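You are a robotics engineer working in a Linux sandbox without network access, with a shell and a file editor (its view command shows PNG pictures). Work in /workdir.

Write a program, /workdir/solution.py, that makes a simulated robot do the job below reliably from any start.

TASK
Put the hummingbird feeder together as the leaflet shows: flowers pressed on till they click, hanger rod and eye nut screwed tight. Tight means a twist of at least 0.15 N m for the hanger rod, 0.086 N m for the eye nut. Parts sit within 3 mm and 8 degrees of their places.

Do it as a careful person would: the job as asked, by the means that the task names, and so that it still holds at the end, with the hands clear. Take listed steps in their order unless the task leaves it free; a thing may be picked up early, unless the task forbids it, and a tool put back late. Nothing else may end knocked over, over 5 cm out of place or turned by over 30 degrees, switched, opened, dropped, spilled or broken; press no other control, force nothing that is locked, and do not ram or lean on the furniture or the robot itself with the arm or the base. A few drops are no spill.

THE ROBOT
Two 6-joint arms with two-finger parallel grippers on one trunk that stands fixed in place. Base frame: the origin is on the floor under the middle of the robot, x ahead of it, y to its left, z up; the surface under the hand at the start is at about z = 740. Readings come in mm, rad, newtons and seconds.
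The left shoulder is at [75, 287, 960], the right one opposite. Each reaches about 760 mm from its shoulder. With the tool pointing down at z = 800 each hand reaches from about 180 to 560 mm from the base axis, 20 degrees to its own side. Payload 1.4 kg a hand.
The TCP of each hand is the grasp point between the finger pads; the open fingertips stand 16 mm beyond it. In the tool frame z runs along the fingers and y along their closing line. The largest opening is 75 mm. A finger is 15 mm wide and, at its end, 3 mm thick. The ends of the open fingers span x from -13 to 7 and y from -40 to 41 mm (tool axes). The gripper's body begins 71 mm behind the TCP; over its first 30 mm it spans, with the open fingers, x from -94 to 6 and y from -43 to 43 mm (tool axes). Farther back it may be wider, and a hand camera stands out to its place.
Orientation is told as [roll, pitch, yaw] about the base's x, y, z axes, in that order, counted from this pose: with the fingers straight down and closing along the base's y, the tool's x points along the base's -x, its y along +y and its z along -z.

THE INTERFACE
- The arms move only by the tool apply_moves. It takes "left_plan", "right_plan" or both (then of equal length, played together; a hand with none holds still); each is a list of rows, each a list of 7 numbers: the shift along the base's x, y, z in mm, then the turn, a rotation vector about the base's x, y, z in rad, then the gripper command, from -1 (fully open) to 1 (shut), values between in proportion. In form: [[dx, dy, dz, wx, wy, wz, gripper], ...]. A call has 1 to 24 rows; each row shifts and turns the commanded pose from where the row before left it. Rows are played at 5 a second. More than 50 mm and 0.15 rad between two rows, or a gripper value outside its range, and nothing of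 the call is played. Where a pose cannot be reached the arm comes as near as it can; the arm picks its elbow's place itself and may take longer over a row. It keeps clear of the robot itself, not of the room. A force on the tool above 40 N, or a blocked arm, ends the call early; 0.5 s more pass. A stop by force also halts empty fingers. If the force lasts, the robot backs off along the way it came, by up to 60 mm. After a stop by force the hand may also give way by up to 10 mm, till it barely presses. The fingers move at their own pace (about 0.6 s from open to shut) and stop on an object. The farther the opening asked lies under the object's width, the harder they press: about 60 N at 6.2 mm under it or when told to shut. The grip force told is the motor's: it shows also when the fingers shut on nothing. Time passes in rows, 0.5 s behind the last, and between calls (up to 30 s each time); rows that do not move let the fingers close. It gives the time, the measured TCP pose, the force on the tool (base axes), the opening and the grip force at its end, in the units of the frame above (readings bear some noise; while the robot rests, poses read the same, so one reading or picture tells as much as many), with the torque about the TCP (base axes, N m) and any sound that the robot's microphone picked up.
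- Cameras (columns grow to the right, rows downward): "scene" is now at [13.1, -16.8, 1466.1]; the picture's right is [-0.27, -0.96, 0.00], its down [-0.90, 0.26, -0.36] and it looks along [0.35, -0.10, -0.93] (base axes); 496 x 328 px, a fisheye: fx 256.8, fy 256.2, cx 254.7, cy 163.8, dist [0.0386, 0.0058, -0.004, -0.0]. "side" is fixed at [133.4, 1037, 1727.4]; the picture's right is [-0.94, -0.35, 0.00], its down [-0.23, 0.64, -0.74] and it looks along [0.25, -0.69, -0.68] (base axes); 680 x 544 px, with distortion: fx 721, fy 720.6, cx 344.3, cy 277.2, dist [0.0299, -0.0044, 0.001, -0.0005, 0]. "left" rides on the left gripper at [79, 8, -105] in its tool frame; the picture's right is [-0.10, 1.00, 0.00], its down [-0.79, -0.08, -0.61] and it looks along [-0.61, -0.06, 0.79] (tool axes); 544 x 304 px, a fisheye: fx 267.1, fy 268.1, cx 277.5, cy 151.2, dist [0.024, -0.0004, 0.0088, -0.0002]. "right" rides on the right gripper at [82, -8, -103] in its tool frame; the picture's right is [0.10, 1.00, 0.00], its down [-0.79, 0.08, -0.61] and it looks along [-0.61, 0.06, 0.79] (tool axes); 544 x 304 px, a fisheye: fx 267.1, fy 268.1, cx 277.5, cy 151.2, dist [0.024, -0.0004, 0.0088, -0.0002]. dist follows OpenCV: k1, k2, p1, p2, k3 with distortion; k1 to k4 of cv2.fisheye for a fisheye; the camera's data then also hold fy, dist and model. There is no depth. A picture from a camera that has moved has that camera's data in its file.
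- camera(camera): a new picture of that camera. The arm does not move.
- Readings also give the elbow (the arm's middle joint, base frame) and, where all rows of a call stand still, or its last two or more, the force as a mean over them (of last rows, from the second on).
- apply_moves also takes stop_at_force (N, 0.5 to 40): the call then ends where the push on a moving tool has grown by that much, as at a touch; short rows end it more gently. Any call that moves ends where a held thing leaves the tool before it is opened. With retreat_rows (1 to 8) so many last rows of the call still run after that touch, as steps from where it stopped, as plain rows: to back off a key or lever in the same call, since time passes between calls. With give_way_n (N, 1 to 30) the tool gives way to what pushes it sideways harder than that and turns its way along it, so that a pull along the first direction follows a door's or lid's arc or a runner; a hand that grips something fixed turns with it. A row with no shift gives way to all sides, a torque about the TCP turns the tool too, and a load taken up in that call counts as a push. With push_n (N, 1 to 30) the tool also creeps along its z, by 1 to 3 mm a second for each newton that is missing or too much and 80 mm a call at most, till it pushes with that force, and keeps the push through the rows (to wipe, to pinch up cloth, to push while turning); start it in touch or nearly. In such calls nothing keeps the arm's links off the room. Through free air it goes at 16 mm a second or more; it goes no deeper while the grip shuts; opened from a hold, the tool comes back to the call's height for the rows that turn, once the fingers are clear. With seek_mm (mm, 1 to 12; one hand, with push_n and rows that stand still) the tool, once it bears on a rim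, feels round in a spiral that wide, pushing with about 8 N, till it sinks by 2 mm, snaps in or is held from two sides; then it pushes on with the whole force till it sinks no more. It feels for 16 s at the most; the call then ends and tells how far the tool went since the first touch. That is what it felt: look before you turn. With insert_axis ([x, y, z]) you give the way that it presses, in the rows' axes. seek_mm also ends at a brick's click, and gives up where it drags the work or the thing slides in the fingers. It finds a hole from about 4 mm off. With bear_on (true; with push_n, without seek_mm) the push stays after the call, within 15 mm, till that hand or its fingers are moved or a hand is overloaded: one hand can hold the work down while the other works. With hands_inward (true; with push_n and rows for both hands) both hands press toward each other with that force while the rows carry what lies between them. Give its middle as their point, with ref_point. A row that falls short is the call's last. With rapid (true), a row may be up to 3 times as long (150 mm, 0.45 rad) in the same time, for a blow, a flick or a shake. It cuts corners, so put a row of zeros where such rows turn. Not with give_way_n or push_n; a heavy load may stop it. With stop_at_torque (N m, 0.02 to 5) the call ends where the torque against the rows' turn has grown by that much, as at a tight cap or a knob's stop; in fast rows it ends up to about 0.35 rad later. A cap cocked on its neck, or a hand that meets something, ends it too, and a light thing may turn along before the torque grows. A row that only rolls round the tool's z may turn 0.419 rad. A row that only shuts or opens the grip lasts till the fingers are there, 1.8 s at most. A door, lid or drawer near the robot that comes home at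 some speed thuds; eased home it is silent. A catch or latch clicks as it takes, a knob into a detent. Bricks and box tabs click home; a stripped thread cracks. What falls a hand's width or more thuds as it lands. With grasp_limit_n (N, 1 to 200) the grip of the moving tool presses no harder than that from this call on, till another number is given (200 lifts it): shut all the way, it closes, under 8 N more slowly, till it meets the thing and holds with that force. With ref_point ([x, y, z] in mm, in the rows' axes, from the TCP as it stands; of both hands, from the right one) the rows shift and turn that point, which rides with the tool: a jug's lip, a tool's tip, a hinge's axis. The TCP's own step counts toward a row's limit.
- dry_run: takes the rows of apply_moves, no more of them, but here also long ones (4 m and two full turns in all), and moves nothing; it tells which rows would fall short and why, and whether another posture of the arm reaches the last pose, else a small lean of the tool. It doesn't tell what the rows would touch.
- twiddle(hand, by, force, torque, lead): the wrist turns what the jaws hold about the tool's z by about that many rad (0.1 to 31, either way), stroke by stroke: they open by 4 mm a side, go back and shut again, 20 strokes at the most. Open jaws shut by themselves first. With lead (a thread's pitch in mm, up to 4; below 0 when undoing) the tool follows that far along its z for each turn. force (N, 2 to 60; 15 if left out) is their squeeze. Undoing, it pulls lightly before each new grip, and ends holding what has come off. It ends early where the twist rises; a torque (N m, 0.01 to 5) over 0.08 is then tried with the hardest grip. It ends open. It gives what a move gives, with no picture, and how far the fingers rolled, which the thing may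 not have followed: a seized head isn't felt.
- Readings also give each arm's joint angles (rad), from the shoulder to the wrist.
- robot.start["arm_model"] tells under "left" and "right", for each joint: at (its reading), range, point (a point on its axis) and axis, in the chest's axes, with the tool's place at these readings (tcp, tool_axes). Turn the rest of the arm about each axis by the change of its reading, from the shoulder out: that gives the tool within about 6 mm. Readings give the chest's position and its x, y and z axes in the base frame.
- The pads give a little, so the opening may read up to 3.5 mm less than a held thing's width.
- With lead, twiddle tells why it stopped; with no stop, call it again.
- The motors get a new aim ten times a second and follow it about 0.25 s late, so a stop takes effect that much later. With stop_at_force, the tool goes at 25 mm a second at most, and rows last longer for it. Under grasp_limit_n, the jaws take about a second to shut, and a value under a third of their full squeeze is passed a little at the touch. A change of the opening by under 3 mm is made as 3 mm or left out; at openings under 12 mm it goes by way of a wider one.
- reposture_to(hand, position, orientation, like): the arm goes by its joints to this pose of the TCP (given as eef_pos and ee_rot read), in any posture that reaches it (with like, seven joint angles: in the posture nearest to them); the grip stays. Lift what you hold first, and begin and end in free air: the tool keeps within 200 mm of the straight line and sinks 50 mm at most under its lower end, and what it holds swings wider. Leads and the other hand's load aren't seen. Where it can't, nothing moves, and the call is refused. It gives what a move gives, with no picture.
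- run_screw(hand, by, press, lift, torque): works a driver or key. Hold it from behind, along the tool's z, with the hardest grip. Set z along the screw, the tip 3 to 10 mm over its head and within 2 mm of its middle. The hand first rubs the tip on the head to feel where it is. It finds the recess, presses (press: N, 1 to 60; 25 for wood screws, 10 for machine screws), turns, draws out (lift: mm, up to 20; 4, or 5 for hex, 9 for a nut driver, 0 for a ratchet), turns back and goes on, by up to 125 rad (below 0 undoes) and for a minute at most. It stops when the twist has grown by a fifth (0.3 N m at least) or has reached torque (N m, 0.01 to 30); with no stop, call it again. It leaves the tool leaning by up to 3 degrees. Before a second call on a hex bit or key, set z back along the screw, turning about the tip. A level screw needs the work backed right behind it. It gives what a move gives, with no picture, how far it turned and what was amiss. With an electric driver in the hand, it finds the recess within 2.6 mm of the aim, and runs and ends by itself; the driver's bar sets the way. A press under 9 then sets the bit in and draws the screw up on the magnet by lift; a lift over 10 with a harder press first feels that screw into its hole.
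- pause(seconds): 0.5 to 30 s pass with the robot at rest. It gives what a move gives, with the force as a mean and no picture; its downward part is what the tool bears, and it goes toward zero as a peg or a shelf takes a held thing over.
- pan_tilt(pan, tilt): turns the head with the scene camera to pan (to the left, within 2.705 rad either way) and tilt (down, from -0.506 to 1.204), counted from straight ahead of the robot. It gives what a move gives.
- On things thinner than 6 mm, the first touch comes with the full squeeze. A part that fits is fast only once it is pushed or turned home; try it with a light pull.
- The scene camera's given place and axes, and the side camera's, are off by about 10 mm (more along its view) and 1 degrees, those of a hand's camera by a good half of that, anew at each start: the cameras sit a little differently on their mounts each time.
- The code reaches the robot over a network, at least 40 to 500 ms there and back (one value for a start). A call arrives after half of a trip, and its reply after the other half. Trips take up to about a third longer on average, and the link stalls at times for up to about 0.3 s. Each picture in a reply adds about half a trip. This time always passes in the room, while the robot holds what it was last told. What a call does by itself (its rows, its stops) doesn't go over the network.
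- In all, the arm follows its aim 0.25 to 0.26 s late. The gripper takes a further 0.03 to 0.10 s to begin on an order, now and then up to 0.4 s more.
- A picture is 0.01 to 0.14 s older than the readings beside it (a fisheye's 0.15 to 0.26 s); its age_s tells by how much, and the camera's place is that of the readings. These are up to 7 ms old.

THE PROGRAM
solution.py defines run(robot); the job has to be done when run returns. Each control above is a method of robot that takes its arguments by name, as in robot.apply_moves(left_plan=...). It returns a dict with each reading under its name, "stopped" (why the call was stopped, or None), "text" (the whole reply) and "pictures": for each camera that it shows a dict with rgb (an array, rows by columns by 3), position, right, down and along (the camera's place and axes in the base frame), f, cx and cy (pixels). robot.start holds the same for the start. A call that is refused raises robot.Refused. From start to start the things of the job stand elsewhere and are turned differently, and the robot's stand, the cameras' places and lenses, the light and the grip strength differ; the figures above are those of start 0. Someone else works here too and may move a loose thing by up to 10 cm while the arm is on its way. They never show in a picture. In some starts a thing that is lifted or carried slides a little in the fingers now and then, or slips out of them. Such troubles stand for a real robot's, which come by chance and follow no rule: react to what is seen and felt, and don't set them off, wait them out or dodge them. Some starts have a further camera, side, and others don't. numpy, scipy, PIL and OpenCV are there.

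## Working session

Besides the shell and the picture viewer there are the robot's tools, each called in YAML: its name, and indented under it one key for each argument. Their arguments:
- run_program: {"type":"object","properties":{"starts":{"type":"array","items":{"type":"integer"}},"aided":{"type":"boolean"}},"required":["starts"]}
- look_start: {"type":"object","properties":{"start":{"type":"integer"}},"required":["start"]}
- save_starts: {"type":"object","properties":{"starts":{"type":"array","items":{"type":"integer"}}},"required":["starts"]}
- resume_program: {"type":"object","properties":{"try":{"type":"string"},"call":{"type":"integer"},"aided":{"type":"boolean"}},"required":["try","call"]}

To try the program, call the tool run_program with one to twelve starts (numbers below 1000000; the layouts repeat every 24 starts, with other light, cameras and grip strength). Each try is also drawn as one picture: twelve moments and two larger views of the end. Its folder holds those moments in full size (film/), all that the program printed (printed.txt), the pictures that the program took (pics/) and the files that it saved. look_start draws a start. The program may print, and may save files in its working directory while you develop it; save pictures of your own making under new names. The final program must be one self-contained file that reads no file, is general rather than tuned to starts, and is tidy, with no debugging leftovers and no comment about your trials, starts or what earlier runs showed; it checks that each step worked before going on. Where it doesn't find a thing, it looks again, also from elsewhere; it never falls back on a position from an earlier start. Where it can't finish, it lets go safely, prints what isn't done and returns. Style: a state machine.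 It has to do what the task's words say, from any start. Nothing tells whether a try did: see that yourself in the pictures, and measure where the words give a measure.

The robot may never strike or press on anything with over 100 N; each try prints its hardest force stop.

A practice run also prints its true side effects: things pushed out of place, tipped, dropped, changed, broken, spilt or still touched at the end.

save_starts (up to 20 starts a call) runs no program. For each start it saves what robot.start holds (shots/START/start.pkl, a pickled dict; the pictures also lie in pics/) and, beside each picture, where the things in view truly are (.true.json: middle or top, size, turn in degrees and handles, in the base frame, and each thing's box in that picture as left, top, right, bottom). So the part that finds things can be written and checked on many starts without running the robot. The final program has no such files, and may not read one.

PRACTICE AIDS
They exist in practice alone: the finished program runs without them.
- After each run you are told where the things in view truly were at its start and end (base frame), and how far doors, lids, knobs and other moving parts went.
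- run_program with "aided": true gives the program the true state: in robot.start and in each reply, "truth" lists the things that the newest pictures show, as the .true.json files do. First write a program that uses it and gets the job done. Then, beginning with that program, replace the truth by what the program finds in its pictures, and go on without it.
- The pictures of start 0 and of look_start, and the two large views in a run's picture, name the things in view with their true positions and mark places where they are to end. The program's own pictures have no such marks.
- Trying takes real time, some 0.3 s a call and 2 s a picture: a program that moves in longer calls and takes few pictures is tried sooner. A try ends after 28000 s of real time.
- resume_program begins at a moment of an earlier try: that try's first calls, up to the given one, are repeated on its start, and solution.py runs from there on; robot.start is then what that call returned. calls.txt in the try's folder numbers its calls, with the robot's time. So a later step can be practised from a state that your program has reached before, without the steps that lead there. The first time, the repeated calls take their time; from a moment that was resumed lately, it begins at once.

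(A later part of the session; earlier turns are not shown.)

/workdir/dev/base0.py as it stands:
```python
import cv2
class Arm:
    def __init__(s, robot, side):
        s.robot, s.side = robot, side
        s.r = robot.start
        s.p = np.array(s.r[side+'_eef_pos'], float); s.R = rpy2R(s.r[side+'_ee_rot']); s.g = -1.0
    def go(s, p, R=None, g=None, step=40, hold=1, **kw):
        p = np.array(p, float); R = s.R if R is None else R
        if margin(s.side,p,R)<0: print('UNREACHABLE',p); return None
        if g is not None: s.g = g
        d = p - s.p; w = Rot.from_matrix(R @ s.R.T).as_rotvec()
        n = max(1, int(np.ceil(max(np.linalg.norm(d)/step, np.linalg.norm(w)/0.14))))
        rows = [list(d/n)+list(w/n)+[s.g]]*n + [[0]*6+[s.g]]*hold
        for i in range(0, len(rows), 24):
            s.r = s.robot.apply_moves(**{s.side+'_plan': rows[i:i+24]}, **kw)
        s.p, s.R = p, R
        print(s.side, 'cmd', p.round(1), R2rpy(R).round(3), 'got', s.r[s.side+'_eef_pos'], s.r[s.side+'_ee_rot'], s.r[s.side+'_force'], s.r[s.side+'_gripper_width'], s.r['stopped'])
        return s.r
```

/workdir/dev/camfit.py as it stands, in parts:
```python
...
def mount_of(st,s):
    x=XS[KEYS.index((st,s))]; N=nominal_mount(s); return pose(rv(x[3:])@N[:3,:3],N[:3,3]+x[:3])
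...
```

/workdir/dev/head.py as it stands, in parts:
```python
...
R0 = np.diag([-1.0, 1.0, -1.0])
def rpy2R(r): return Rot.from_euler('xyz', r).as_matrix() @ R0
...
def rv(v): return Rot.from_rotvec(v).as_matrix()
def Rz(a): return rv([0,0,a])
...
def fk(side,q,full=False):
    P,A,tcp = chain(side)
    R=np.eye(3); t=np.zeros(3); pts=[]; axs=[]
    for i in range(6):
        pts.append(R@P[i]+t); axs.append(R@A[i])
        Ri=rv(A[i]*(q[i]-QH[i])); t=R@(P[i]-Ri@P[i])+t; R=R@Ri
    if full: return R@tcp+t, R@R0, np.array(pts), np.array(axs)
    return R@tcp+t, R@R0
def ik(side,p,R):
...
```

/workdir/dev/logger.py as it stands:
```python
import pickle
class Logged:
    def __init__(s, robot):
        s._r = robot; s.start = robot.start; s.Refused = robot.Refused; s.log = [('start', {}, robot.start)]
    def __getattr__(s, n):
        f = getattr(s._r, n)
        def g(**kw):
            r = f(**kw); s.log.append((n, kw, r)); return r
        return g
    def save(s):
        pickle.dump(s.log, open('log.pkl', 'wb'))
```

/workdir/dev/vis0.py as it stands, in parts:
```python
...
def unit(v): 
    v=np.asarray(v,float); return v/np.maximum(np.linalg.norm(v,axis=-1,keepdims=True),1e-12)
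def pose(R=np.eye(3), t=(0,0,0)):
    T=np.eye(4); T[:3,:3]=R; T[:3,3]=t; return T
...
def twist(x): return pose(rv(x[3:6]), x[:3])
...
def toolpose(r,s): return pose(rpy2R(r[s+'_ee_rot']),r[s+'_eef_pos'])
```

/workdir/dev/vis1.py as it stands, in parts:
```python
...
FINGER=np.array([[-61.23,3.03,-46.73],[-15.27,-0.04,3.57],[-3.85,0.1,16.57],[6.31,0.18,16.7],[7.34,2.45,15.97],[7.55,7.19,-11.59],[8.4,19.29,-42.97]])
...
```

```bash
cd /workdir/dev; cat > armerr.py <<'E'
from camfit import *
from scipy.optimize import least_squares
F,W,PAR=pickle.load(open('bundle.pkl','rb'))
def qq(r,s): return np.array(r[s+'_joint angles'])[[0,1,3,4,5,6]]
def grav(s,q):
    p,R,P,A=fk(s,q,True); m=[(1,(P[1]+P[2])/2,1.3),(2,(P[2]+P[3])/2,1.0),(3,P[4],0.45),(4,P[5],0.4),(5,p-R@[40,0,90],0.8),(5,p+R@[70,0,-105],0.1)]
    return np.array([sum(np.cross(c-P[j],[0,0,-9.81e-3*w])@A[j] for k,c,w in m if k>=j) for j in range(6)])
for st in (0,3,6,21):
  for s in ('left','right'):
    fs=[f for f in F if f['st']==st and f['s']==s and not f['close'] and f['n']>250]
    M=mount_of(st,s); Q=[qq(f['r'],s) for f in fs]; G=np.array([grav(s,q) for q in Q]); D=np.array([np.sign(qq(f['r'],s)-qq(f['prev'],s)) for f in fs])
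    dq=np.array([ik(s,*(lambda T:(T[:3,3],T[:3,:3]))(f['C']@inv(M)))-q if ik(s,*(lambda T:(T[:3,3],T[:3,:3]))(f['C']@inv(M))) is not None else np.full(6,np.nan) for f,q in zip(fs,Q)])
    if st==0 and s=='left':
        print(np.c_[dq*1000,G,D].round(1))
    def res(x,use):
        out=[]
        for f,q,g,d in zip(fs,Q,G,D):
            p,R=fk(s,q+x[:6]+use[0]*x[6:12]*g+use[1]*x[12:18]*d+use[2]*x[30:36]*np.tanh(g/0.05)); Cm=twist(x[24:30]*use[3])@pose(R,p)@M@twist(x[18:24])
            E=inv(Cm)@f['C']; Z=pose(t=[0,0,250]); E=inv(Z)@E@Z
            out.append(np.r_[E[:3,3],Rot.from_matrix(E[:3,:3]).as_rotvec()*150])
        return np.r_[np.ravel(out),x[:18]/0.05,x[18:21]/1,x[21:24]/0.005,x[24:27]/3,x[27:30]/0.01,x[30:]/0.03]
    for use in ((0,0,0,0),(1,0,0,0),(1,1,0,0),(1,1,1,0),(1,1,1,1)):
        r=least_squares(res,np.zeros(36),args=(use,),loss='soft_l1'); e=r.fun[:-36].reshape(-1,6)
        print(st,s,use,len(fs),'rms',e.std(0),'' if use!=(1,1,1,0) else f'\n   off{(r.x[:6]*1000).round()} flex{(r.x[6:12]*1000).round(1)} dir{(r.x[12:18]*1000).round(1)} gs{(r.x[30:]*1000).round(1)} mnt{r.x[18:21]}{np.degrees(r.x[21:24])}') if st in(0,3) or use==(1,1,1,0) else 0
E
python3 armerr.py
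```

```text
[[  -2.5   30.5  -34.4   39.6   29.8   44.3    0.     5.6    4.8   -0.1    0.    -0.     0.     0.     0.    -1.     0.     1. ]
 [   5.5   65.6 -118.3   91.8   35.9   51.9    0.    12.5    5.6    0.3    0.3    0.     1.     1.    -1.     1.    -1.    -1. ]
 [  14.9   36.5  -40.6   41.5   34.    60.     0.     7.7    5.6    0.     0.2   -0.     0.     0.     0.     0.     0.     1. ]
 [  -5.    35.   -41.5   47.    27.9   47.8    0.     8.6    5.6    0.    -0.1    0.     1.     1.    -1.     1.     1.    -1. ]
 [   0.6   77.  -140.6  110.3   36.4   52.5    0.    13.3    5.9    0.4    0.2    0.     1.     1.    -1.    -1.    -1.    -1. ]
 [   8.7   26.9  -23.8   29.9   29.1   48.4    0.     5.6    5.6    0.1   -0.1    0.    -1.    -1.     1.    -1.     1.     1. ]
 [   1.6   29.5  -37.3   38.5   28.6   47.3    0.     7.7    5.4   -0.1   -0.2    0.     1.     1.    -1.     1.     1.     1. ]
 [  -3.2   25.5  -39.6   58.4   34.6   50.1    0.     9.9    6.2    1.     0.2    0.     1.     1.    -1.    -1.    -1.    -1. ]
 [   1.6   24.   -36.6   42.    29.8   43.     0.     9.     5.2   -0.1   -0.2    0.    -1.     1.    -1.     1.     1.     1. ]
 [  19.7   30.   -24.3   36.5   32.    72.     0.     6.1    5.6    0.4    0.1   -0.    -1.    -1.     1.    -1.    -1.    -1. ]
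 [   7.9   40.5  -42.5   41.4   22.5   52.8    0.     6.4    5.5   -0.1   -0.1    0.     1.     1.    -1.     1.     1.     1. ]
 [  -5.6   21.8  -28.6   50.    30.1   46.6    0.     8.4    6.3    1.3    0.     0.     1.     1.     1.    -1.    -1.     1. ]
 [   2.    40.3  -61.8   56.    30.4   47.2    0.    10.2    5.4   -0.1   -0.     0.    -1.     1.    -1.     1.     1.     1. ]
 [  -7.2   22.8  -25.    34.3   25.9   38.     0.     7.2    5.7    0.4   -0.2   -0.     1.    -1.     1.    -1.     1.     1. ]
 [  -7.2   19.7  -23.2   41.7   33.4   44.5    0.     9.4    6.4    0.9   -0.    -0.     1.     1.    -1.    -1.    -1.    -1. ]
 [  -0.3   29.8  -29.5   37.    25.3   47.5    0.     6.5    5.8    0.3   -0.1    0.    -1.    -1.     1.     1.    -1.    -1. ]
 [   nan    nan    nan    nan    nan    nan    0.    13.3    5.6    0.3    0.3   -0.1    1.     1.    -1.     1.    -1.     1. ]
 [   1.5   40.9  -63.1   53.2   31.8   44.8    0.    11.     5.3   -0.2   -0.     0.    -1.    -1.     1.    -1.     1.     1. ]
 [   4.    32.6  -40.    43.5   34.    49.2    0.     8.5    5.4   -0.1   -0.1    0.    -1.    -1.     1.    -1.    -1.    -1. ]]
0 left (0, 0, 0, 0) 19 rms [2.54 1.93 1.6  0.64 0.72 0.76] 
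0 left (1, 0, 0, 0) 19 rms [2.6  1.42 1.3  0.57 0.63 0.76] 
0 left (1, 1, 0, 0) 19 rms [2.2  1.36 1.17 0.6  0.63 0.44] 
0 left (1, 1, 1, 0) 19 rms [2.08 1.2  1.21 0.62 0.6  0.41] 
   off[  2.  28. -23.  39.  32.  50.] flex[ 0.  -1.  -0.5  8.6 26.3 -2.7] dir[-3.3 -1.8 -0.7 -0.6 -2.2 -2.2] gs[ 0.   9.3 -7.7  1.9 -4.4 -6.2] mnt[ 0.53  0.51 -0.15][-0.02 -0.03 -0.16]
0 left (1, 1, 1, 1) 19 rms [1.14 0.76 0.74 0.38 0.36 0.42] 
0 right (0, 0, 0, 0) 19 rms [5.59 3.52 3.78 0.75 0.56 0.81] 
0 right (1, 0, 0, 0) 19 rms [5.17 3.02 3.7  0.8  0.88 0.88] 
0 right (1, 1, 0, 0) 19 rms [2.9  2.56 2.69 0.78 1.3  1.37] 
0 right (1, 1, 1, 0) 19 rms [3.03 2.4  2.53 0.78 1.2  1.51] 
   off[-19.  34. -31.  50. -45. -25.] flex[  0.   -1.3  -0.2  -1.  -62.7  -1.2] dir[-10.1   1.5   3.4  -2.2  -4.3  -3.8] gs[ 0.  10.7 -9.9  9.2  5.  -7.9] mnt[-0.41  0.01  1.51][0.22 0.01 0.07]
0 right (1, 1, 1, 1) 19 rms [0.69 0.56 0.57 0.28 0.37 0.41] 
3 left (0, 0, 0, 0) 19 rms [1.85 1.41 0.7  0.6  0.93 0.66] 
3 left (1, 0, 0, 0) 19 rms [1.84 0.89 0.76 0.6  0.9  0.55] 
3 left (1, 1, 0, 0) 19 rms [1.25 0.71 0.71 0.63 0.64 0.7 ] 
3 left (1, 1, 1, 0) 19 rms [1.21 0.61 0.69 0.66 0.66 0.71] 
   off[  2.   6. -12.   9.   8. -37.] flex[-0.  -0.4  1.6  1.7 11.6 -0.1] dir[-3.4  0.4  0.4 -0.5 -1.1 -0.9] gs[ 0.   2.3 -4.4  2.2 -4.7 -1.4] mnt[ 0.27  0.69 -0.77][-0.06 -0.   -0.04]
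3 left (1, 1, 1, 1) 19 rms [0.8  0.44 0.5  0.37 0.42 0.32] 
3 right (0, 0, 0, 0) 19 rms [1.64 1.38 1.03 0.71 0.7  0.68] 
3 right (1, 0, 0, 0) 19 rms [1.53 1.11 0.82 0.62 0.71 0.54] 
3 right (1, 1, 0, 0) 19 rms [1.38 1.07 0.59 0.64 0.7  0.58] 
3 right (1, 1, 1, 0) 19 rms [1.31 1.09 0.6  0.64 0.66 0.6 ] 
   off[-12. -12.   4.  -2. -29.  -6.] flex[ 0.   1.5 -0.5 11.5 -6.6  0.5] dir[-2.6 -0.9 -1.7 -0.6 -0.2 -0.9] gs[ 0.  -4.3  1.4  0.5  3.7  0.2] mnt[-0.3  -0.21 -0.52][-0.36 -0.03  0.04]
3 right (1, 1, 1, 1) 19 rms [0.97 0.48 0.52 0.29 0.65 0.34] 
6 left (1, 1, 1, 0) 19 rms [0.94 1.04 1.3  1.13 0.61 0.99] 
   off[-5.  2.  0. 11. -4. 33.] flex[ 0.   0.1 -1.7  5.9 -3.5 -0.5] dir[-2.  -1.8 -0.3 -0.9 -0.7 -1.7] gs[-0.   0.8  0.   1.   3.8 -1.7] mnt[ 0.59  0.84 -0.11][-0.4  -0.14 -0.34]
6 right (1, 1, 1, 0) 19 rms [1.02 1.36 1.04 0.64 0.49 0.81] 
   off[ -3. -15.  33. -12. -12.  -4.] flex[-0.   1.7 -5.6  6.8  7.6  0.1] dir[-1.2 -2.5  0.3  0.5 -0.1 -1.9] gs[ 0.  -5.4 10.4  1.1  2.6 -2.6] mnt[ 0.04  0.46 -0.85][-0.56 -0.27 -0.2 ]
21 left (1, 1, 1, 0) 19 rms [2.19 1.08 1.99 0.95 0.84 0.62] 
   off[ 17. -45.  50. -53.  47.  47.] flex[ -0.    2.6  -3.8   3.3 -26.7   1.3] dir[ 4.6  0.2 -0.8  0.1  2.  -1. ] gs[  0.  -13.1  14.1   2.3   6.6   8.8] mnt[ 0.19  0.31 -2.53][-0.16 -0.14 -0.21]
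21 right (1, 1, 1, 0) 19 rms [0.83 0.98 1.   0.62 0.43 0.62] 
   off[ -3. -21.  24. -22. -14.  28.] flex[-0.   1.5 -0.9  4.6 -2.9 -0.8] dir[-2.5 -1.8 -0.4  0.3 -2.1 -2.3] gs[-0.  -7.1  8.2  1.3  4.2 -2.5] mnt[-0.29  0.45 -0.23][-0.24 -0.12 -0.01]
```

```bash
cd /workdir/dev; cat > armerr2.py <<'E'
from camfit import *
F,W,PAR=pickle.load(open('bundle.pkl','rb'))
def qq(r,s): return np.array(r[s+'_joint angles'])[[0,1,3,4,5,6]]
def grav(s,q):
    p,R,P,A=fk(s,q,True); m=[(1,(P[1]+P[2])/2,1.3),(2,(P[2]+P[3])/2,1.0),(3,P[4],0.45),(4,P[5],0.4),(5,p-R@[40,0,90],0.8),(5,p+R@[70,0,-105],0.1)]
    return np.array([sum(np.cross(c-P[j],[0,0,-9.81e-3*w])@A[j] for k,c,w in m if k>=j) for j in range(6)])
from scipy.optimize import least_squares
GR=dict(off=(0,6,.05),flex=(6,12,.005),dir=(12,18,.003),gs=(18,24,.004),bt=(24,27,5),br=(27,30,.02),mt=(30,33,0.7),mr=(33,36,.005),gain=(36,42,.01),tt=(42,45,8),ln=(45,48,3))
def model(s,q,g,d,x,M):
    qt=q+x[:6]+x[6:12]*(g-[0,8,5.5,0,0,0])+x[12:18]*d+x[18:24]*np.tanh(g/0.05)*[0,0,0,1,1,1]+x[36:42]*(q-[0,.5,1.4,1.2,1.57,0]); p,R,P,A=fk(s,qt,True); b=pose(t=[60,300 if s=='left' else -300,919])
    p=p+x[45]*unit(P[2]-P[1])+x[46]*unit(P[3]-P[2])+x[47]*unit(P[4]-P[3])
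    return b@twist(x[24:30])@inv(b)@pose(R,p+R@x[42:45])@M@twist(x[30:36])
D=[]
for st in (0,3,6,21):
  for s in ('left','right'):
    fs=[f for f in F if f['st']==st and f['s']==s and not f['close'] and f['n']>250]; M=mount_of(st,s)
    Q=[qq(f['r'],s) for f in fs]; G=[grav(s,q) for q in Q]; Dr=[np.sign(qq(f['r'],s)-qq(f['prev'],s)) for f in fs]
    Z=pose(t=[0,0,250])
    def res(x): 
        return np.ravel([np.r_[E[:3,3],Rot.from_matrix(E[:3,:3]).as_rotvec()*150] for E in [inv(model(s,q,g,d,x,M)@Z)@f['C']@Z for f,q,g,d in zip(fs,Q,G,Dr)]])
    x=np.zeros(48); x[:6]=least_squares(lambda y:res(np.r_[y,np.zeros(42)]),np.zeros(6)).x
    r=res(x); J=np.array([(res(x+np.eye(48)[k]*1e-5)-r)/1e-5 for k in range(48)]).T; D.append((st,s,J,J@x-r))
def run(gs,show=False,sig=0.6):
    sd=np.full(48,1e-9)
    for g in gs: sd[GR[g][0]:GR[g][1]]=GR[g][2]
    tot=0; rr=[]
    for st,s,J,y in D:
        K=(J*sd**2)@J.T+sig**2*np.eye(len(y)); a=np.linalg.solve(K,y); tot+=y@a+np.linalg.slogdet(K)[1]; x=sd**2*(J.T@a); rr.append((y-J@x).reshape(-1,6))
        if show: print(st,s,' '.join(f"{g}{(x[GR[g][0]:GR[g][1]]*(1 if GR[g][2]>0.5 else 1000)).round(1)}" for g in gs))
    return tot,np.vstack(rr).std(0)
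gs=['off']
while len(gs)<9:
    sc=sorted((run(gs+[g])[0],g) for g in GR if g not in gs); print([(int(a),g) for a,g in sc]); gs.append(sc[0][1]); print(gs,run(gs))
run(gs[:6],True)
E
python3 armerr2.py
```

```text
[(3080, 'bt'), (3677, 'gain'), (6061, 'dir'), (6618, 'flex'), (6921, 'tt'), (7169, 'mt'), (7310, 'br'), (7433, 'gs'), (7464, 'ln'), (8088, 'mr')]
['off', 'bt'] (np.float64(3080.2871065604263), array([1.53, 1.42, 1.23, 0.81, 0.75, 0.77]))
[(2053, 'br'), (2385, 'dir'), (2420, 'tt'), (2464, 'mr'), (2464, 'flex'), (2485, 'gs'), (2585, 'mt'), (2611, 'ln'), (2622, 'gain')]
['off', 'bt', 'br'] (np.float64(2053.735015735326), array([1.38, 1.14, 1.05, 0.64, 0.59, 0.48]))
[(1338, 'gs'), (1398, 'flex'), (1453, 'tt'), (1495, 'dir'), (1590, 'gain'), (1610, 'mt'), (1715, 'ln'), (1754, 'mr')]
['off', 'bt', 'br', 'gs'] (np.float64(1338.8697664738575), array([1.14, 0.82, 0.84, 0.55, 0.52, 0.47]))
[(1031, 'dir'), (1182, 'mr'), (1201, 'gain'), (1216, 'ln'), (1232, 'flex'), (1252, 'mt'), (1300, 'tt')]
['off', 'bt', 'br', 'gs', 'dir'] (np.float64(1031.4233692903726), array([0.87, 0.69, 0.72, 0.51, 0.44, 0.38]))
[(937, 'mr'), (992, 'mt'), (1005, 'ln'), (1018, 'flex'), (1021, 'gain'), (1054, 'tt')]
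['off', 'bt', 'br', 'gs', 'dir', 'mr'] (np.float64(937.2445789562713), array([0.86, 0.64, 0.67, 0.44, 0.39, 0.34]))
[(908, 'ln'), (919, 'mt'), (929, 'flex'), (938, 'gain'), (984, 'tt')]
['off', 'bt', 'br', 'gs', 'dir', 'mr', 'ln'] (np.float64(908.1056903910935), array([0.79, 0.61, 0.62, 0.42, 0.38, 0.33]))
[(903, 'mt'), (934, 'flex'), (951, 'gain'), (972, 'tt')]
['off', 'bt', 'br', 'gs', 'dir', 'mr', 'ln', 'mt'] (np.float64(903.652723169531), array([0.77, 0.61, 0.61, 0.4 , 0.38, 0.33]))
[(929, 'flex'), (952, 'gain'), (972, 'tt')]
['off', 'bt', 'br', 'gs', 'dir', 'mr', 'ln', 'mt', 'flex'] (np.float64(929.3507178365193), array([0.74, 0.57, 0.59, 0.37, 0.37, 0.32]))
0 left off[ 8.9 18.  -6.3 39.6 34.  56.3] bt[ 7.9  1.1 -1. ] br[ -4.5 -12.3  -1.4] gs[ 0.   0.   0.   3.8  2.  -4.2] dir[-2.8 -0.6 -0.6 -0.4 -2.7 -1.5] mr[-1.2  1.  -1.9]
0 right off[-10.7  13.1  -1.7  50.2 -43.2 -20. ] bt[11.9 -2.7 -1.5] br[ -1.8 -11.8  -1.7] gs[ 0.   0.   0.   4.8  3.9 -1.9] dir[-2.3  0.7  0.3 -0.5 -0.9 -1.3] mr[-3.2  0.1 -1.7]
3 left off[  2.8  19.    5.8  -0.9   9.3 -38.8] bt[ 2.1 -0.5  3.3] br[ -0.6 -17.   -0.5] gs[0.  0.  0.  2.4 1.  0.6] dir[-2.  -0.2  0.4 -0.4 -1.4 -1.3] mr[-1.8  0.6 -4.9]
3 right off[ -4.8  22.3   6.  -11.6 -32.6   2.7] bt[ 0.4 -3.6  2.2] br[ -0.8 -24.   -0.8] gs[ 0.   0.   0.   2.2  4.  -0.9] dir[-2.9  1.   0.7  0.4 -2.  -1.6] mr[-1.4 -0.3  1.5]
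6 left off[ 2.8 30.2 -7.9  5.1  3.4 37.5] bt[0.  2.6 1.7] br[ -3.2 -27.4  -0.4] gs[0.  0.  0.  2.9 3.  0.7] dir[-1.2 -0.7 -0.1 -0.3 -1.5 -0.7] mr[-4.1  0.1 -5.7]
6 right off[ -5.3  37.4  -2.2 -15.8 -24.1  -4.4] bt[-2.  -2.9  3.3] br[  8.7 -28.7  -0.9] gs[ 0.   0.   0.   2.3  6.2 -1.5] dir[-1.4 -0.8 -0.6 -0.9  0.5 -1.6] mr[-5.8 -4.1 -1.5]
21 left off[ 11.4   4.1  13.1 -57.6  50.6  41.3] bt[-10.3  -1.9   3.9] br[ -2.9 -10.4  -1.8] gs[ 0.   0.   0.   2.1  3.3 -0.5] dir[-1.6  1.1  0.2 -1.4 -0.4 -0.8] mr[-1.  -3.  -7.1]
21 right off[ -8.8  23.7   2.6 -21.8 -26.9  23.8] bt[-3.7 -3.6  2.7] br[  2.5 -19.   -1.4] gs[ 0.   0.   0.   3.2  2.6 -0.9] dir[-3.2 -0.7  0.6 -0.3 -2.8 -1.9] mr[-2.3 -1.7 -0.2]
```

```bash
cd /workdir/dev
cat > kp.py <<'E'
import pickle
from vis0 import *
np.set_printoptions(precision=2,suppress=True,linewidth=150)
def qq(r,s): return np.array(r[s+'_joint angles'])[[0,1,3,4,5,6]]
for st in (0,6,21):
  L=pickle.load(open(f'/workdir/runs/007_start{st}/log.pkl','rb'))
  for s in ('left','right'):
    T=toolpose(L[0][2],s); p,R=T[:3,3],T[:3,:3]; E=[];TA=[];Dr=[]; qp=qq(L[0][2],s); G=[]
    for n,k,r in L:
        if n=='apply_moves' and s+'_plan' in k:
            qa=qp
            for row in k[s+'_plan']:
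                p=p+row[:3]; R=rv(row[3:6])@R
                if np.any(row[:6]): qb=qa; qa=ik(s,p,R)
            qc=ik(s,p,R); q=qq(r,s); t,_,P,A=fk(s,q,True)
            tau=np.array([np.cross(A[j],t-P[j])@r[s+'_force']/1000+A[j]@r[s+'_moment'] for j in range(6)])
            E.append(qc-q); TA.append(tau); Dr.append(qa-qb if qb is not None else 0*q); qp=qc; G.append(q)
    E=np.array(E);TA=np.array(TA);Dr=np.array(Dr)
    print(st,s,'kp',np.array([np.polyfit(E[:,j],TA[:,j],1)[0] for j in range(6)]),'res',np.array([np.std(TA[:,j]-np.polyval(np.polyfit(E[:,j],TA[:,j],1),E[:,j])) for j in range(6)]))
    print('    lag+',np.array([np.median(E[Dr[:,j]>0.01,j]) for j in range(6)])*1000,'lag-',np.array([np.median(E[Dr[:,j]<-0.01,j]) for j in range(6)])*1000,'sd',np.array([np.std(E[Dr[:,j]>0.01,j]) for j in range(6)])*1000)
E
python3 kp.py
```

```text
0 left kp [ -9.23  18.24 -33.98   7.61  -1.07  -2.99] res [0.27 0.32 0.84 0.8  0.09 0.09]
    lag+ [ 5.18 14.18  9.26 14.62 13.72 12.07] lag- [ -8.75 -17.06 -19.56 -11.15 -15.14 -17.08] sd [ 3.14  6.15  8.3  10.09  1.26  4.77]
0 right kp [ 20.25  26.14 -45.22  15.4   -2.41 -12.96] res [0.29 0.43 0.78 0.73 0.09 0.1 ]
    lag+ [ 4.18 18.97  6.35  5.21  7.41 10.7 ] lag- [ -0.    -2.87 -11.71  -9.05 -10.47  -9.09] sd [4.19 7.43 3.28 7.38 3.93 4.07]
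6 left kp [ -9.18  15.9  -43.95  28.43  -3.71  -3.44] res [0.25 0.47 0.92 0.92 0.08 0.13]
    lag+ [ 0.88 12.39 15.58  3.13  8.21 12.12] lag- [ -1.23 -25.85  -7.21 -13.15 -11.62 -10.77] sd [ 4.38  6.44 10.71 10.24  1.73  3.41]
6 right kp [-26.96  11.2  -69.68  36.36  -1.61  -6.96] res [0.21 0.56 0.64 0.79 0.1  0.11]
    lag+ [-0.68 14.91  7.35  9.89  8.75  5.18] lag- [ -0.61 -16.38 -19.35  -9.57  -9.88 -11.52] sd [3.5  7.03 4.34 5.33 6.93 4.82]
21 left kp [-2.48  1.77 -4.87  2.07  2.72 -2.07] res [0.28 0.45 1.03 0.69 0.11 0.09]
    lag+ [ 4.45 12.39  9.35 13.64 10.95 14.38] lag- [ -1.57 -20.76 -16.75 -15.15 -10.53 -12.61] sd [24.57 50.33 36.15 20.72 24.54 10.49]
21 right kp [-19.9   18.01 -57.63  25.87  -2.37  -3.4 ] res [0.16 0.51 0.83 0.88 0.11 0.12]
    lag+ [ 2.18 15.17  8.74  5.28  9.53  8.71] lag- [ -7.13 -18.32  -8.39  -8.15 -13.21 -11.14] sd [2.23 7.16 7.6  9.05 5.56 2.38]
```

```bash
cd /workdir; cat dev/head.py dev/base0.py dev/logger.py > solution.py; cat >> solution.py <<'E'
def run(robot):
    s='left'; rng=np.random.default_rng(1); a=Arm(robot,s); a.go([380,60,900],Rz(-0.6)@R0)
    def qq(r):
        q=np.array(r[s+'_joint angles'])[[0,1,3,4,5,6]]; p,R,P,A=fk(s,q,True)
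        J=np.vstack([np.cross(A,p-P).T/0.05,A.T/3e-4,np.eye(6)/3e-4])
        e=np.r_[(r[s+'_eef_pos']-p)/0.05,Rot.from_matrix(rpy2R(r[s+'_ee_rot'])@R.T).as_rotvec()/3e-4,np.zeros(6)]
        return q+np.linalg.lstsq(J,e,rcond=None)[0]
    q0=ik(s,a.p,a.R); LOG=[]
    def send(Q,tag):
        rows=[]
        for q in Q:
            p,R=fk(s,q); rows.append([*(p-a.p),*Rot.from_matrix(R@a.R.T).as_rotvec(),-1]); a.p,a.R=p,R
        r=robot.apply_moves(left_plan=rows); q=qq(r); LOG.append((tag,np.array(Q),q,r['t'],r['left_force'])); return q
    d=np.array([5,16,15,10,9,12])*1e-3
    q=send([q0],'z')
    for k in range(40):
        e=rng.uniform(0,0.012,6)*np.sign(q0-q+rng.normal(0,0.005,6)); q=send([q+e+np.sign(e)*d]*2,'step')
    for n in (1,3):
      for k in range(16):
        sg=rng.choice([-1,1],6) if k>=8 else np.ones(6); t=q0+rng.normal(0,0.003,6); b=t-sg*(d+0.016); f=t+sg*d
        q=send([b,b,t-sg*0.012+sg*d]+[t+sg*d-sg*0.012*(1-(i+1)/n) for i in range(n)]+[f],f'app{n}')
    for k in range(12):
        t=q0+rng.normal(0,0.003,6)
        q=send([t+(-1)**i*d*m for i,m in enumerate(np.linspace(2.2,1.0,8))]+[t],'dith')
    pickle.dump(LOG,open('log.pkl','wb'))
E
```

```text
(no output)
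```

run_program:
  starts: [0,21]

```text
start 0: the program crashed; ended at 98 s after 75 calls; force stops 0; side effects: none; picture: runs/008_start0/film.png
truly, at the start (base frame, mm): nectar dish middle [528.0, -49.0, 776.0], turned -84.0 degrees; perch ring middle [460.0, 187.0, 750.0], turned -101.0 degrees; feeder cover middle [519.0, -503.0, 752.0], turned 17.0 degrees; rain guard middle [398.0, 409.0, 757.0], turned 158.0 degrees; ant moat middle [481.0, -171.0, 752.0], turned 84.0 degrees; feeding flower middle [400.0, -182.0, 749.0], turned 77.0 degrees; feeding flower middle [460.0, -284.0, 749.0], turned 69.0 degrees; feeding flower middle [537.0, -340.0, 749.0], turned -39.0 degrees; feeding flower middle [379.0, -302.0, 749.0], turned 66.0 degrees; feeding flower middle [697.0, -261.0, 749.0], turned 22.0 degrees; hanger rod middle [659.0, 346.0, 797.0], turned -86.0 degrees; eye nut middle [539.0, 400.0, 748.0], turned 129.0 degrees
truly, at the end (base frame, mm): nectar dish middle [528.0, -49.0, 776.0], turned -84.0 degrees; perch ring middle [460.0, 187.0, 750.0], turned -101.0 degrees; feeder cover middle [519.0, -503.0, 752.0], turned 17.0 degrees; rain guard middle [398.0, 409.0, 757.0], turned 158.0 degrees; ant moat middle [481.0, -171.0, 752.0], turned 84.0 degrees; feeding flower middle [400.0, -182.0, 749.0], turned 77.0 degrees; feeding flower middle [460.0, -284.0, 749.0], turned 69.0 degrees; feeding flower middle [537.0, -340.0, 749.0], turned -39.0 degrees; feeding flower middle [379.0, -302.0, 749.0], turned 66.0 degrees; feeding flower middle [697.0, -261.0, 749.0], turned 22.0 degrees; hanger rod middle [659.0, 346.0, 797.0], turned -86.0 degrees; eye nut middle [539.0, 400.0, 748.0], turned 129.0 degrees; drilled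 block middle [661.0, 316.0, 746.0], turned -86.0 degrees; feeder leaflet middle [813.0, -13.0, 873.0], turned -91.0 degrees
left cmd [380.  60. 900.] [ 0.   0.  -0.6] got [374.8, 58.3, 901.2] [-0.009, 0.01, -0.586] [-3.4, 2.1, -1.0] 75.0 None
Traceback (most recent call last):
  File "solution.py", line 93, in run
    q=send([t+(-1)**i*d*m for i,m in enumerate(np.linspace(2.2,1.0,8))]+[t],'dith')
  File "solution.py", line 82, in send
    r=robot.apply_moves(left_plan=rows); q=qq(r); LOG.append((tag,np.array(Q),q,r['t'],r['left_force'])); return q
Refused: row 2 steps farther than a row can; nothing moved

start 21: the program crashed; ended at 101 s after 75 calls; force stops 0; side effects: none; picture: runs/008_start21/film.png
truly, at the start (base frame, mm): nectar dish middle [470.0, 110.0, 776.0], turned -94.0 degrees; perch ring middle [388.0, 344.0, 750.0], turned -93.0 degrees; feeder cover middle [246.0, 12.0, 752.0], turned -3.0 degrees; rain guard middle [470.0, 558.0, 757.0], turned 116.0 degrees; ant moat middle [402.0, -395.0, 752.0], turned 26.0 degrees; feeding flower middle [762.0, -144.0, 749.0], turned -28.0 degrees; feeding flower middle [352.0, -6.0, 749.0], turned 51.0 degrees; feeding flower middle [603.0, -199.0, 749.0], turned -27.0 degrees; feeding flower middle [528.0, -249.0, 749.0], turned -161.0 degrees; feeding flower middle [498.0, -144.0, 749.0], turned -64.0 degrees; hanger rod middle [638.0, 499.0, 797.0], turned -54.0 degrees; eye nut middle [647.0, 324.0, 748.0], turned -134.0 degrees
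truly, at the end (base frame, mm): nectar dish middle [470.0, 110.0, 776.0], turned -94.0 degrees; perch ring middle [388.0, 344.0, 750.0], turned -93.0 degrees; feeder cover middle [246.0, 12.0, 752.0], turned -3.0 degrees; rain guard middle [470.0, 558.0, 757.0], turned 116.0 degrees; ant moat middle [402.0, -395.0, 752.0], turned 26.0 degrees; feeding flower middle [762.0, -144.0, 749.0], turned -28.0 degrees; feeding flower middle [352.0, -6.0, 749.0], turned 51.0 degrees; feeding flower middle [603.0, -199.0, 749.0], turned -27.0 degrees; feeding flower middle [528.0, -249.0, 749.0], turned -161.0 degrees; feeding flower middle [498.0, -144.0, 749.0], turned -64.0 degrees; hanger rod middle [638.0, 499.0, 797.0], turned -54.0 degrees; eye nut middle [647.0, 324.0, 748.0], turned -134.0 degrees
left cmd [380.  60. 900.] [ 0.   0.  -0.6] got [379.0, 60.4, 903.1] [0.002, -0.012, -0.584] [-3.6, 3.1, -1.4] 75.1 None
Traceback (most recent call last):
  File "solution.py", line 93, in run
    q=send([t+(-1)**i*d*m for i,m in enumerate(np.linspace(2.2,1.0,8))]+[t],'dith')
  File "solution.py", line 82, in send
    r=robot.apply_moves(left_plan=rows); q=qq(r); LOG.append((tag,np.array(Q),q,r['t'],r['left_force'])); return q
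Refused: row 2 steps farther than a row can; nothing moved
```

```bash
cd /workdir; python3 - <<'E'
import pickle,numpy as np,sys
sys.path.insert(0,'dev')
from kin import *
np.set_printoptions(precision=1,suppress=True,linewidth=170)
for st in (0,21):
    L=pickle.load(open(f'runs/008_start{st}/log.pkl','rb'))
    A=np.array([((L[i][1][-1]-L[i-1][2])*1e3,(L[i][2]-L[i-1][2])*1e3) for i in range(1,len(L)) if L[i][0]=='step'])
    if st==0:
      for j in range(6):
        o=np.argsort(abs(A[:,0,j]))[::2]; print('J',j+1,' '.join(f"{a:.0f}>{b:.1f}" for a,b in A[o,:,j]))
    for tag in ('app1','app3','dith'):
        E=np.array([(l[1][-1]-l[2])*1e3 for l in L if l[0]==tag])
        print(st,tag,'mean',E[:8].mean(0),'sd',E[:8].std(0),'| rand abs',abs(E[8:]).mean(0),abs(E[8:]).std(0), 'tcp sd',np.std([fk('left',l[2])[0]-fk('left',l[1][-1])[0] for l in L if l[0]==tag][:8],0))
E
```

```text
Traceback (most recent call last):
  File "<stdin>", line 6, in <module>
FileNotFoundError: [Errno 2] No such file or directory: 'runs/008_start0/log.pkl'
```

```bash
cd /workdir; ls; ls dev runs; cat solution.py
```

```text
dev
pics
runs
shots
solution.py
start0
dev:
W.pkl
armerr.py
armerr2.py
base0.py
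bundle.pkl
bundle.py
camfit.py
finger.pkl
fingerfit.py
frames.pkl
head.py
kin.py
kp.py
logger.py
mont.py
shapes_par.py
vis0.py
vis1.py

runs:
003_start0
004_start0
005_start0
006_start0
007_start0
007_start21
007_start3
007_start6
008_start0
008_start21
import numpy as np
from scipy.spatial.transform import Rotation as Rot
R0 = np.diag([-1.0, 1.0, -1.0])
def rpy2R(r): return Rot.from_euler('xyz', r).as_matrix() @ R0
def R2rpy(R): return Rot.from_matrix(R @ R0).as_euler('xyz')
def rv(v): return Rot.from_rotvec(v).as_matrix()
def Rz(a): return rv([0,0,a])
def Ry(a): return rv([0,a,0])
def Rx(a): return rv([a,0,0])
QH = np.array([0,0,np.pi/2,np.pi/2,np.pi/2,0])
QLO = np.array([-2.58309,-1.53589,0.03491,-1.53589,0.03491,-2.05949])
QHI = np.array([3.01942,2.05949,3.05433,1.53589,3.10669,2.05949])
def chain(side):
    s = 1 if side=='left' else -1
    P = np.array([[60,300*s,919.],[80,300*s,960],[80,300*s,1224],[325,300*s,1284],[325,300*s,1210],[325,300*s,1174.7]])
    A = np.array([[0,0,-s],[0,1,0],[0,1,0],[0,1,0],[s,0,0],[0,0,s]],float)
    return P, A, np.array([281,300*s,1043.7])
def fk(side,q,full=False):
    P,A,tcp = chain(side)
    R=np.eye(3); t=np.zeros(3); pts=[]; axs=[]
    for i in range(6):
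        pts.append(R@P[i]+t); axs.append(R@A[i])
        Ri=rv(A[i]*(q[i]-QH[i])); t=R@(P[i]-Ri@P[i])+t; R=R@Ri
    if full: return R@tcp+t, R@R0, np.array(pts), np.array(axs)
    return R@tcp+t, R@R0
def ik(side,p,R):
    s = 1 if side=='left' else -1
    W = np.asarray(p,float) - 44*R[:,0] - 166.3*R[:,2] - [60,300*s,960]
    az = np.arctan2(W[1],W[0]); M = Rz(-az)@R@R0
    a,b,c = Rot.from_matrix(M).as_euler('YXZ')
    w = np.array([np.hypot(W[0],W[1])-20+74*np.sin(a), W[2]+74*np.cos(a)])
    d = np.linalg.norm(w); l1,l2 = 264., np.hypot(245,60)
    if d>=l1+l2 or d<30: return None
    q2 = np.arctan2(w[0],w[1]) - np.arccos((l1*l1+d*d-l2*l2)/(2*l1*d))
    e = np.pi-np.arccos((l1*l1+l2*l2-d*d)/(2*l1*l2)) - np.arctan2(245,60)
    return np.array([-s*az,q2,np.pi/2+e,np.pi/2+a-q2-e,np.pi/2+s*b,s*c])
def margin(side,p,R):
    q=ik(side,p,R)
    if q is None: return -1
    return min((q-QLO).min(),(QHI-q).min(),q[2]-0.24)
import cv2
class Arm:
    def __init__(s, robot, side):
        s.robot, s.side = robot, side
        s.r = robot.start
        s.p = np.array(s.r[side+'_eef_pos'], float); s.R = rpy2R(s.r[side+'_ee_rot']); s.g = -1.0
    def go(s, p, R=None, g=None, step=40, hold=1, **kw):
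        p = np.array(p, float); R = s.R if R is None else R
        if margin(s.side,p,R)<0: print('UNREACHABLE',p); return None
        if g is not None: s.g = g
        d = p - s.p; w = Rot.from_matrix(R @ s.R.T).as_rotvec()
        n = max(1, int(np.ceil(max(np.linalg.norm(d)/step, np.linalg.norm(w)/0.14))))
        rows = [list(d/n)+list(w/n)+[s.g]]*n + [[0]*6+[s.g]]*hold
        for i in range(0, len(rows), 24):
            s.r = s.robot.apply_moves(**{s.side+'_plan': rows[i:i+24]}, **kw)
        s.p, s.R = p, R
        print(s.side, 'cmd', p.round(1), R2rpy(R).round(3), 'got', s.r[s.side+'_eef_pos'], s.r[s.side+'_ee_rot'], s.r[s.side+'_force'], s.r[s.side+'_gripper_width'], s.r['stopped'])
        return s.r
import pickle
class Logged:
    def __init__(s, robot):
        s._r = robot; s.start = robot.start; s.Refused = robot.Refused; s.log = [('start', {}, robot.start)]
    def __getattr__(s, n):
        f = getattr(s._r, n)
        def g(**kw):
            r = f(**kw); s.log.append((n, kw, r)); return r
        return g
    def save(s):
        pickle.dump(s.log, open('log.pkl', 'wb'))
def run(robot):
    s='left'; rng=np.random.default_rng(1); a=Arm(robot,s); a.go([380,60,900],Rz(-0.6)@R0)
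    def qq(r):
        q=np.array(r[s+'_joint angles'])[[0,1,3,4,5,6]]; p,R,P,A=fk(s,q,True)
        J=np.vstack([np.cross(A,p-P).T/0.05,A.T/3e-4,np.eye(6)/3e-4])
        e=np.r_[(r[s+'_eef_pos']-p)/0.05,Rot.from_matrix(rpy2R(r[s+'_ee_rot'])@R.T).as_rotvec()/3e-4,np.zeros(6)]
        return q+np.linalg.lstsq(J,e,rcond=None)[0]
    q0=ik(s,a.p,a.R); LOG=[]
    def send(Q,tag):
        rows=[]
        for q in Q:
            p,R=fk(s,q); rows.append([*(p-a.p),*Rot.from_matrix(R@a.R.T).as_rotvec(),-1]); a.p,a.R=p,R
        r=robot.apply_moves(left_plan=rows); q=qq(r); LOG.append((tag,np.array(Q),q,r['t'],r['left_force'])); return q
    d=np.array([5,16,15,10,9,12])*1e-3
    q=send([q0],'z')
    for k in range(40):
        e=rng.uniform(0,0.012,6)*np.sign(q0-q+rng.normal(0,0.005,6)); q=send([q+e+np.sign(e)*d]*2,'step')
    for n in (1,3):
      for k in range(16):
        sg=rng.choice([-1,1],6) if k>=8 else np.ones(6); t=q0+rng.normal(0,0.003,6); b=t-sg*(d+0.016); f=t+sg*d
        q=send([b,b,t-sg*0.012+sg*d]+[t+sg*d-sg*0.012*(1-(i+1)/n) for i in range(n)]+[f],f'app{n}')
    for k in range(12):
        t=q0+rng.normal(0,0.003,6)
        q=send([t+(-1)**i*d*m for i,m in enumerate(np.linspace(2.2,1.0,8))]+[t],'dith')
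    pickle.dump(LOG,open('log.pkl','wb'))
```

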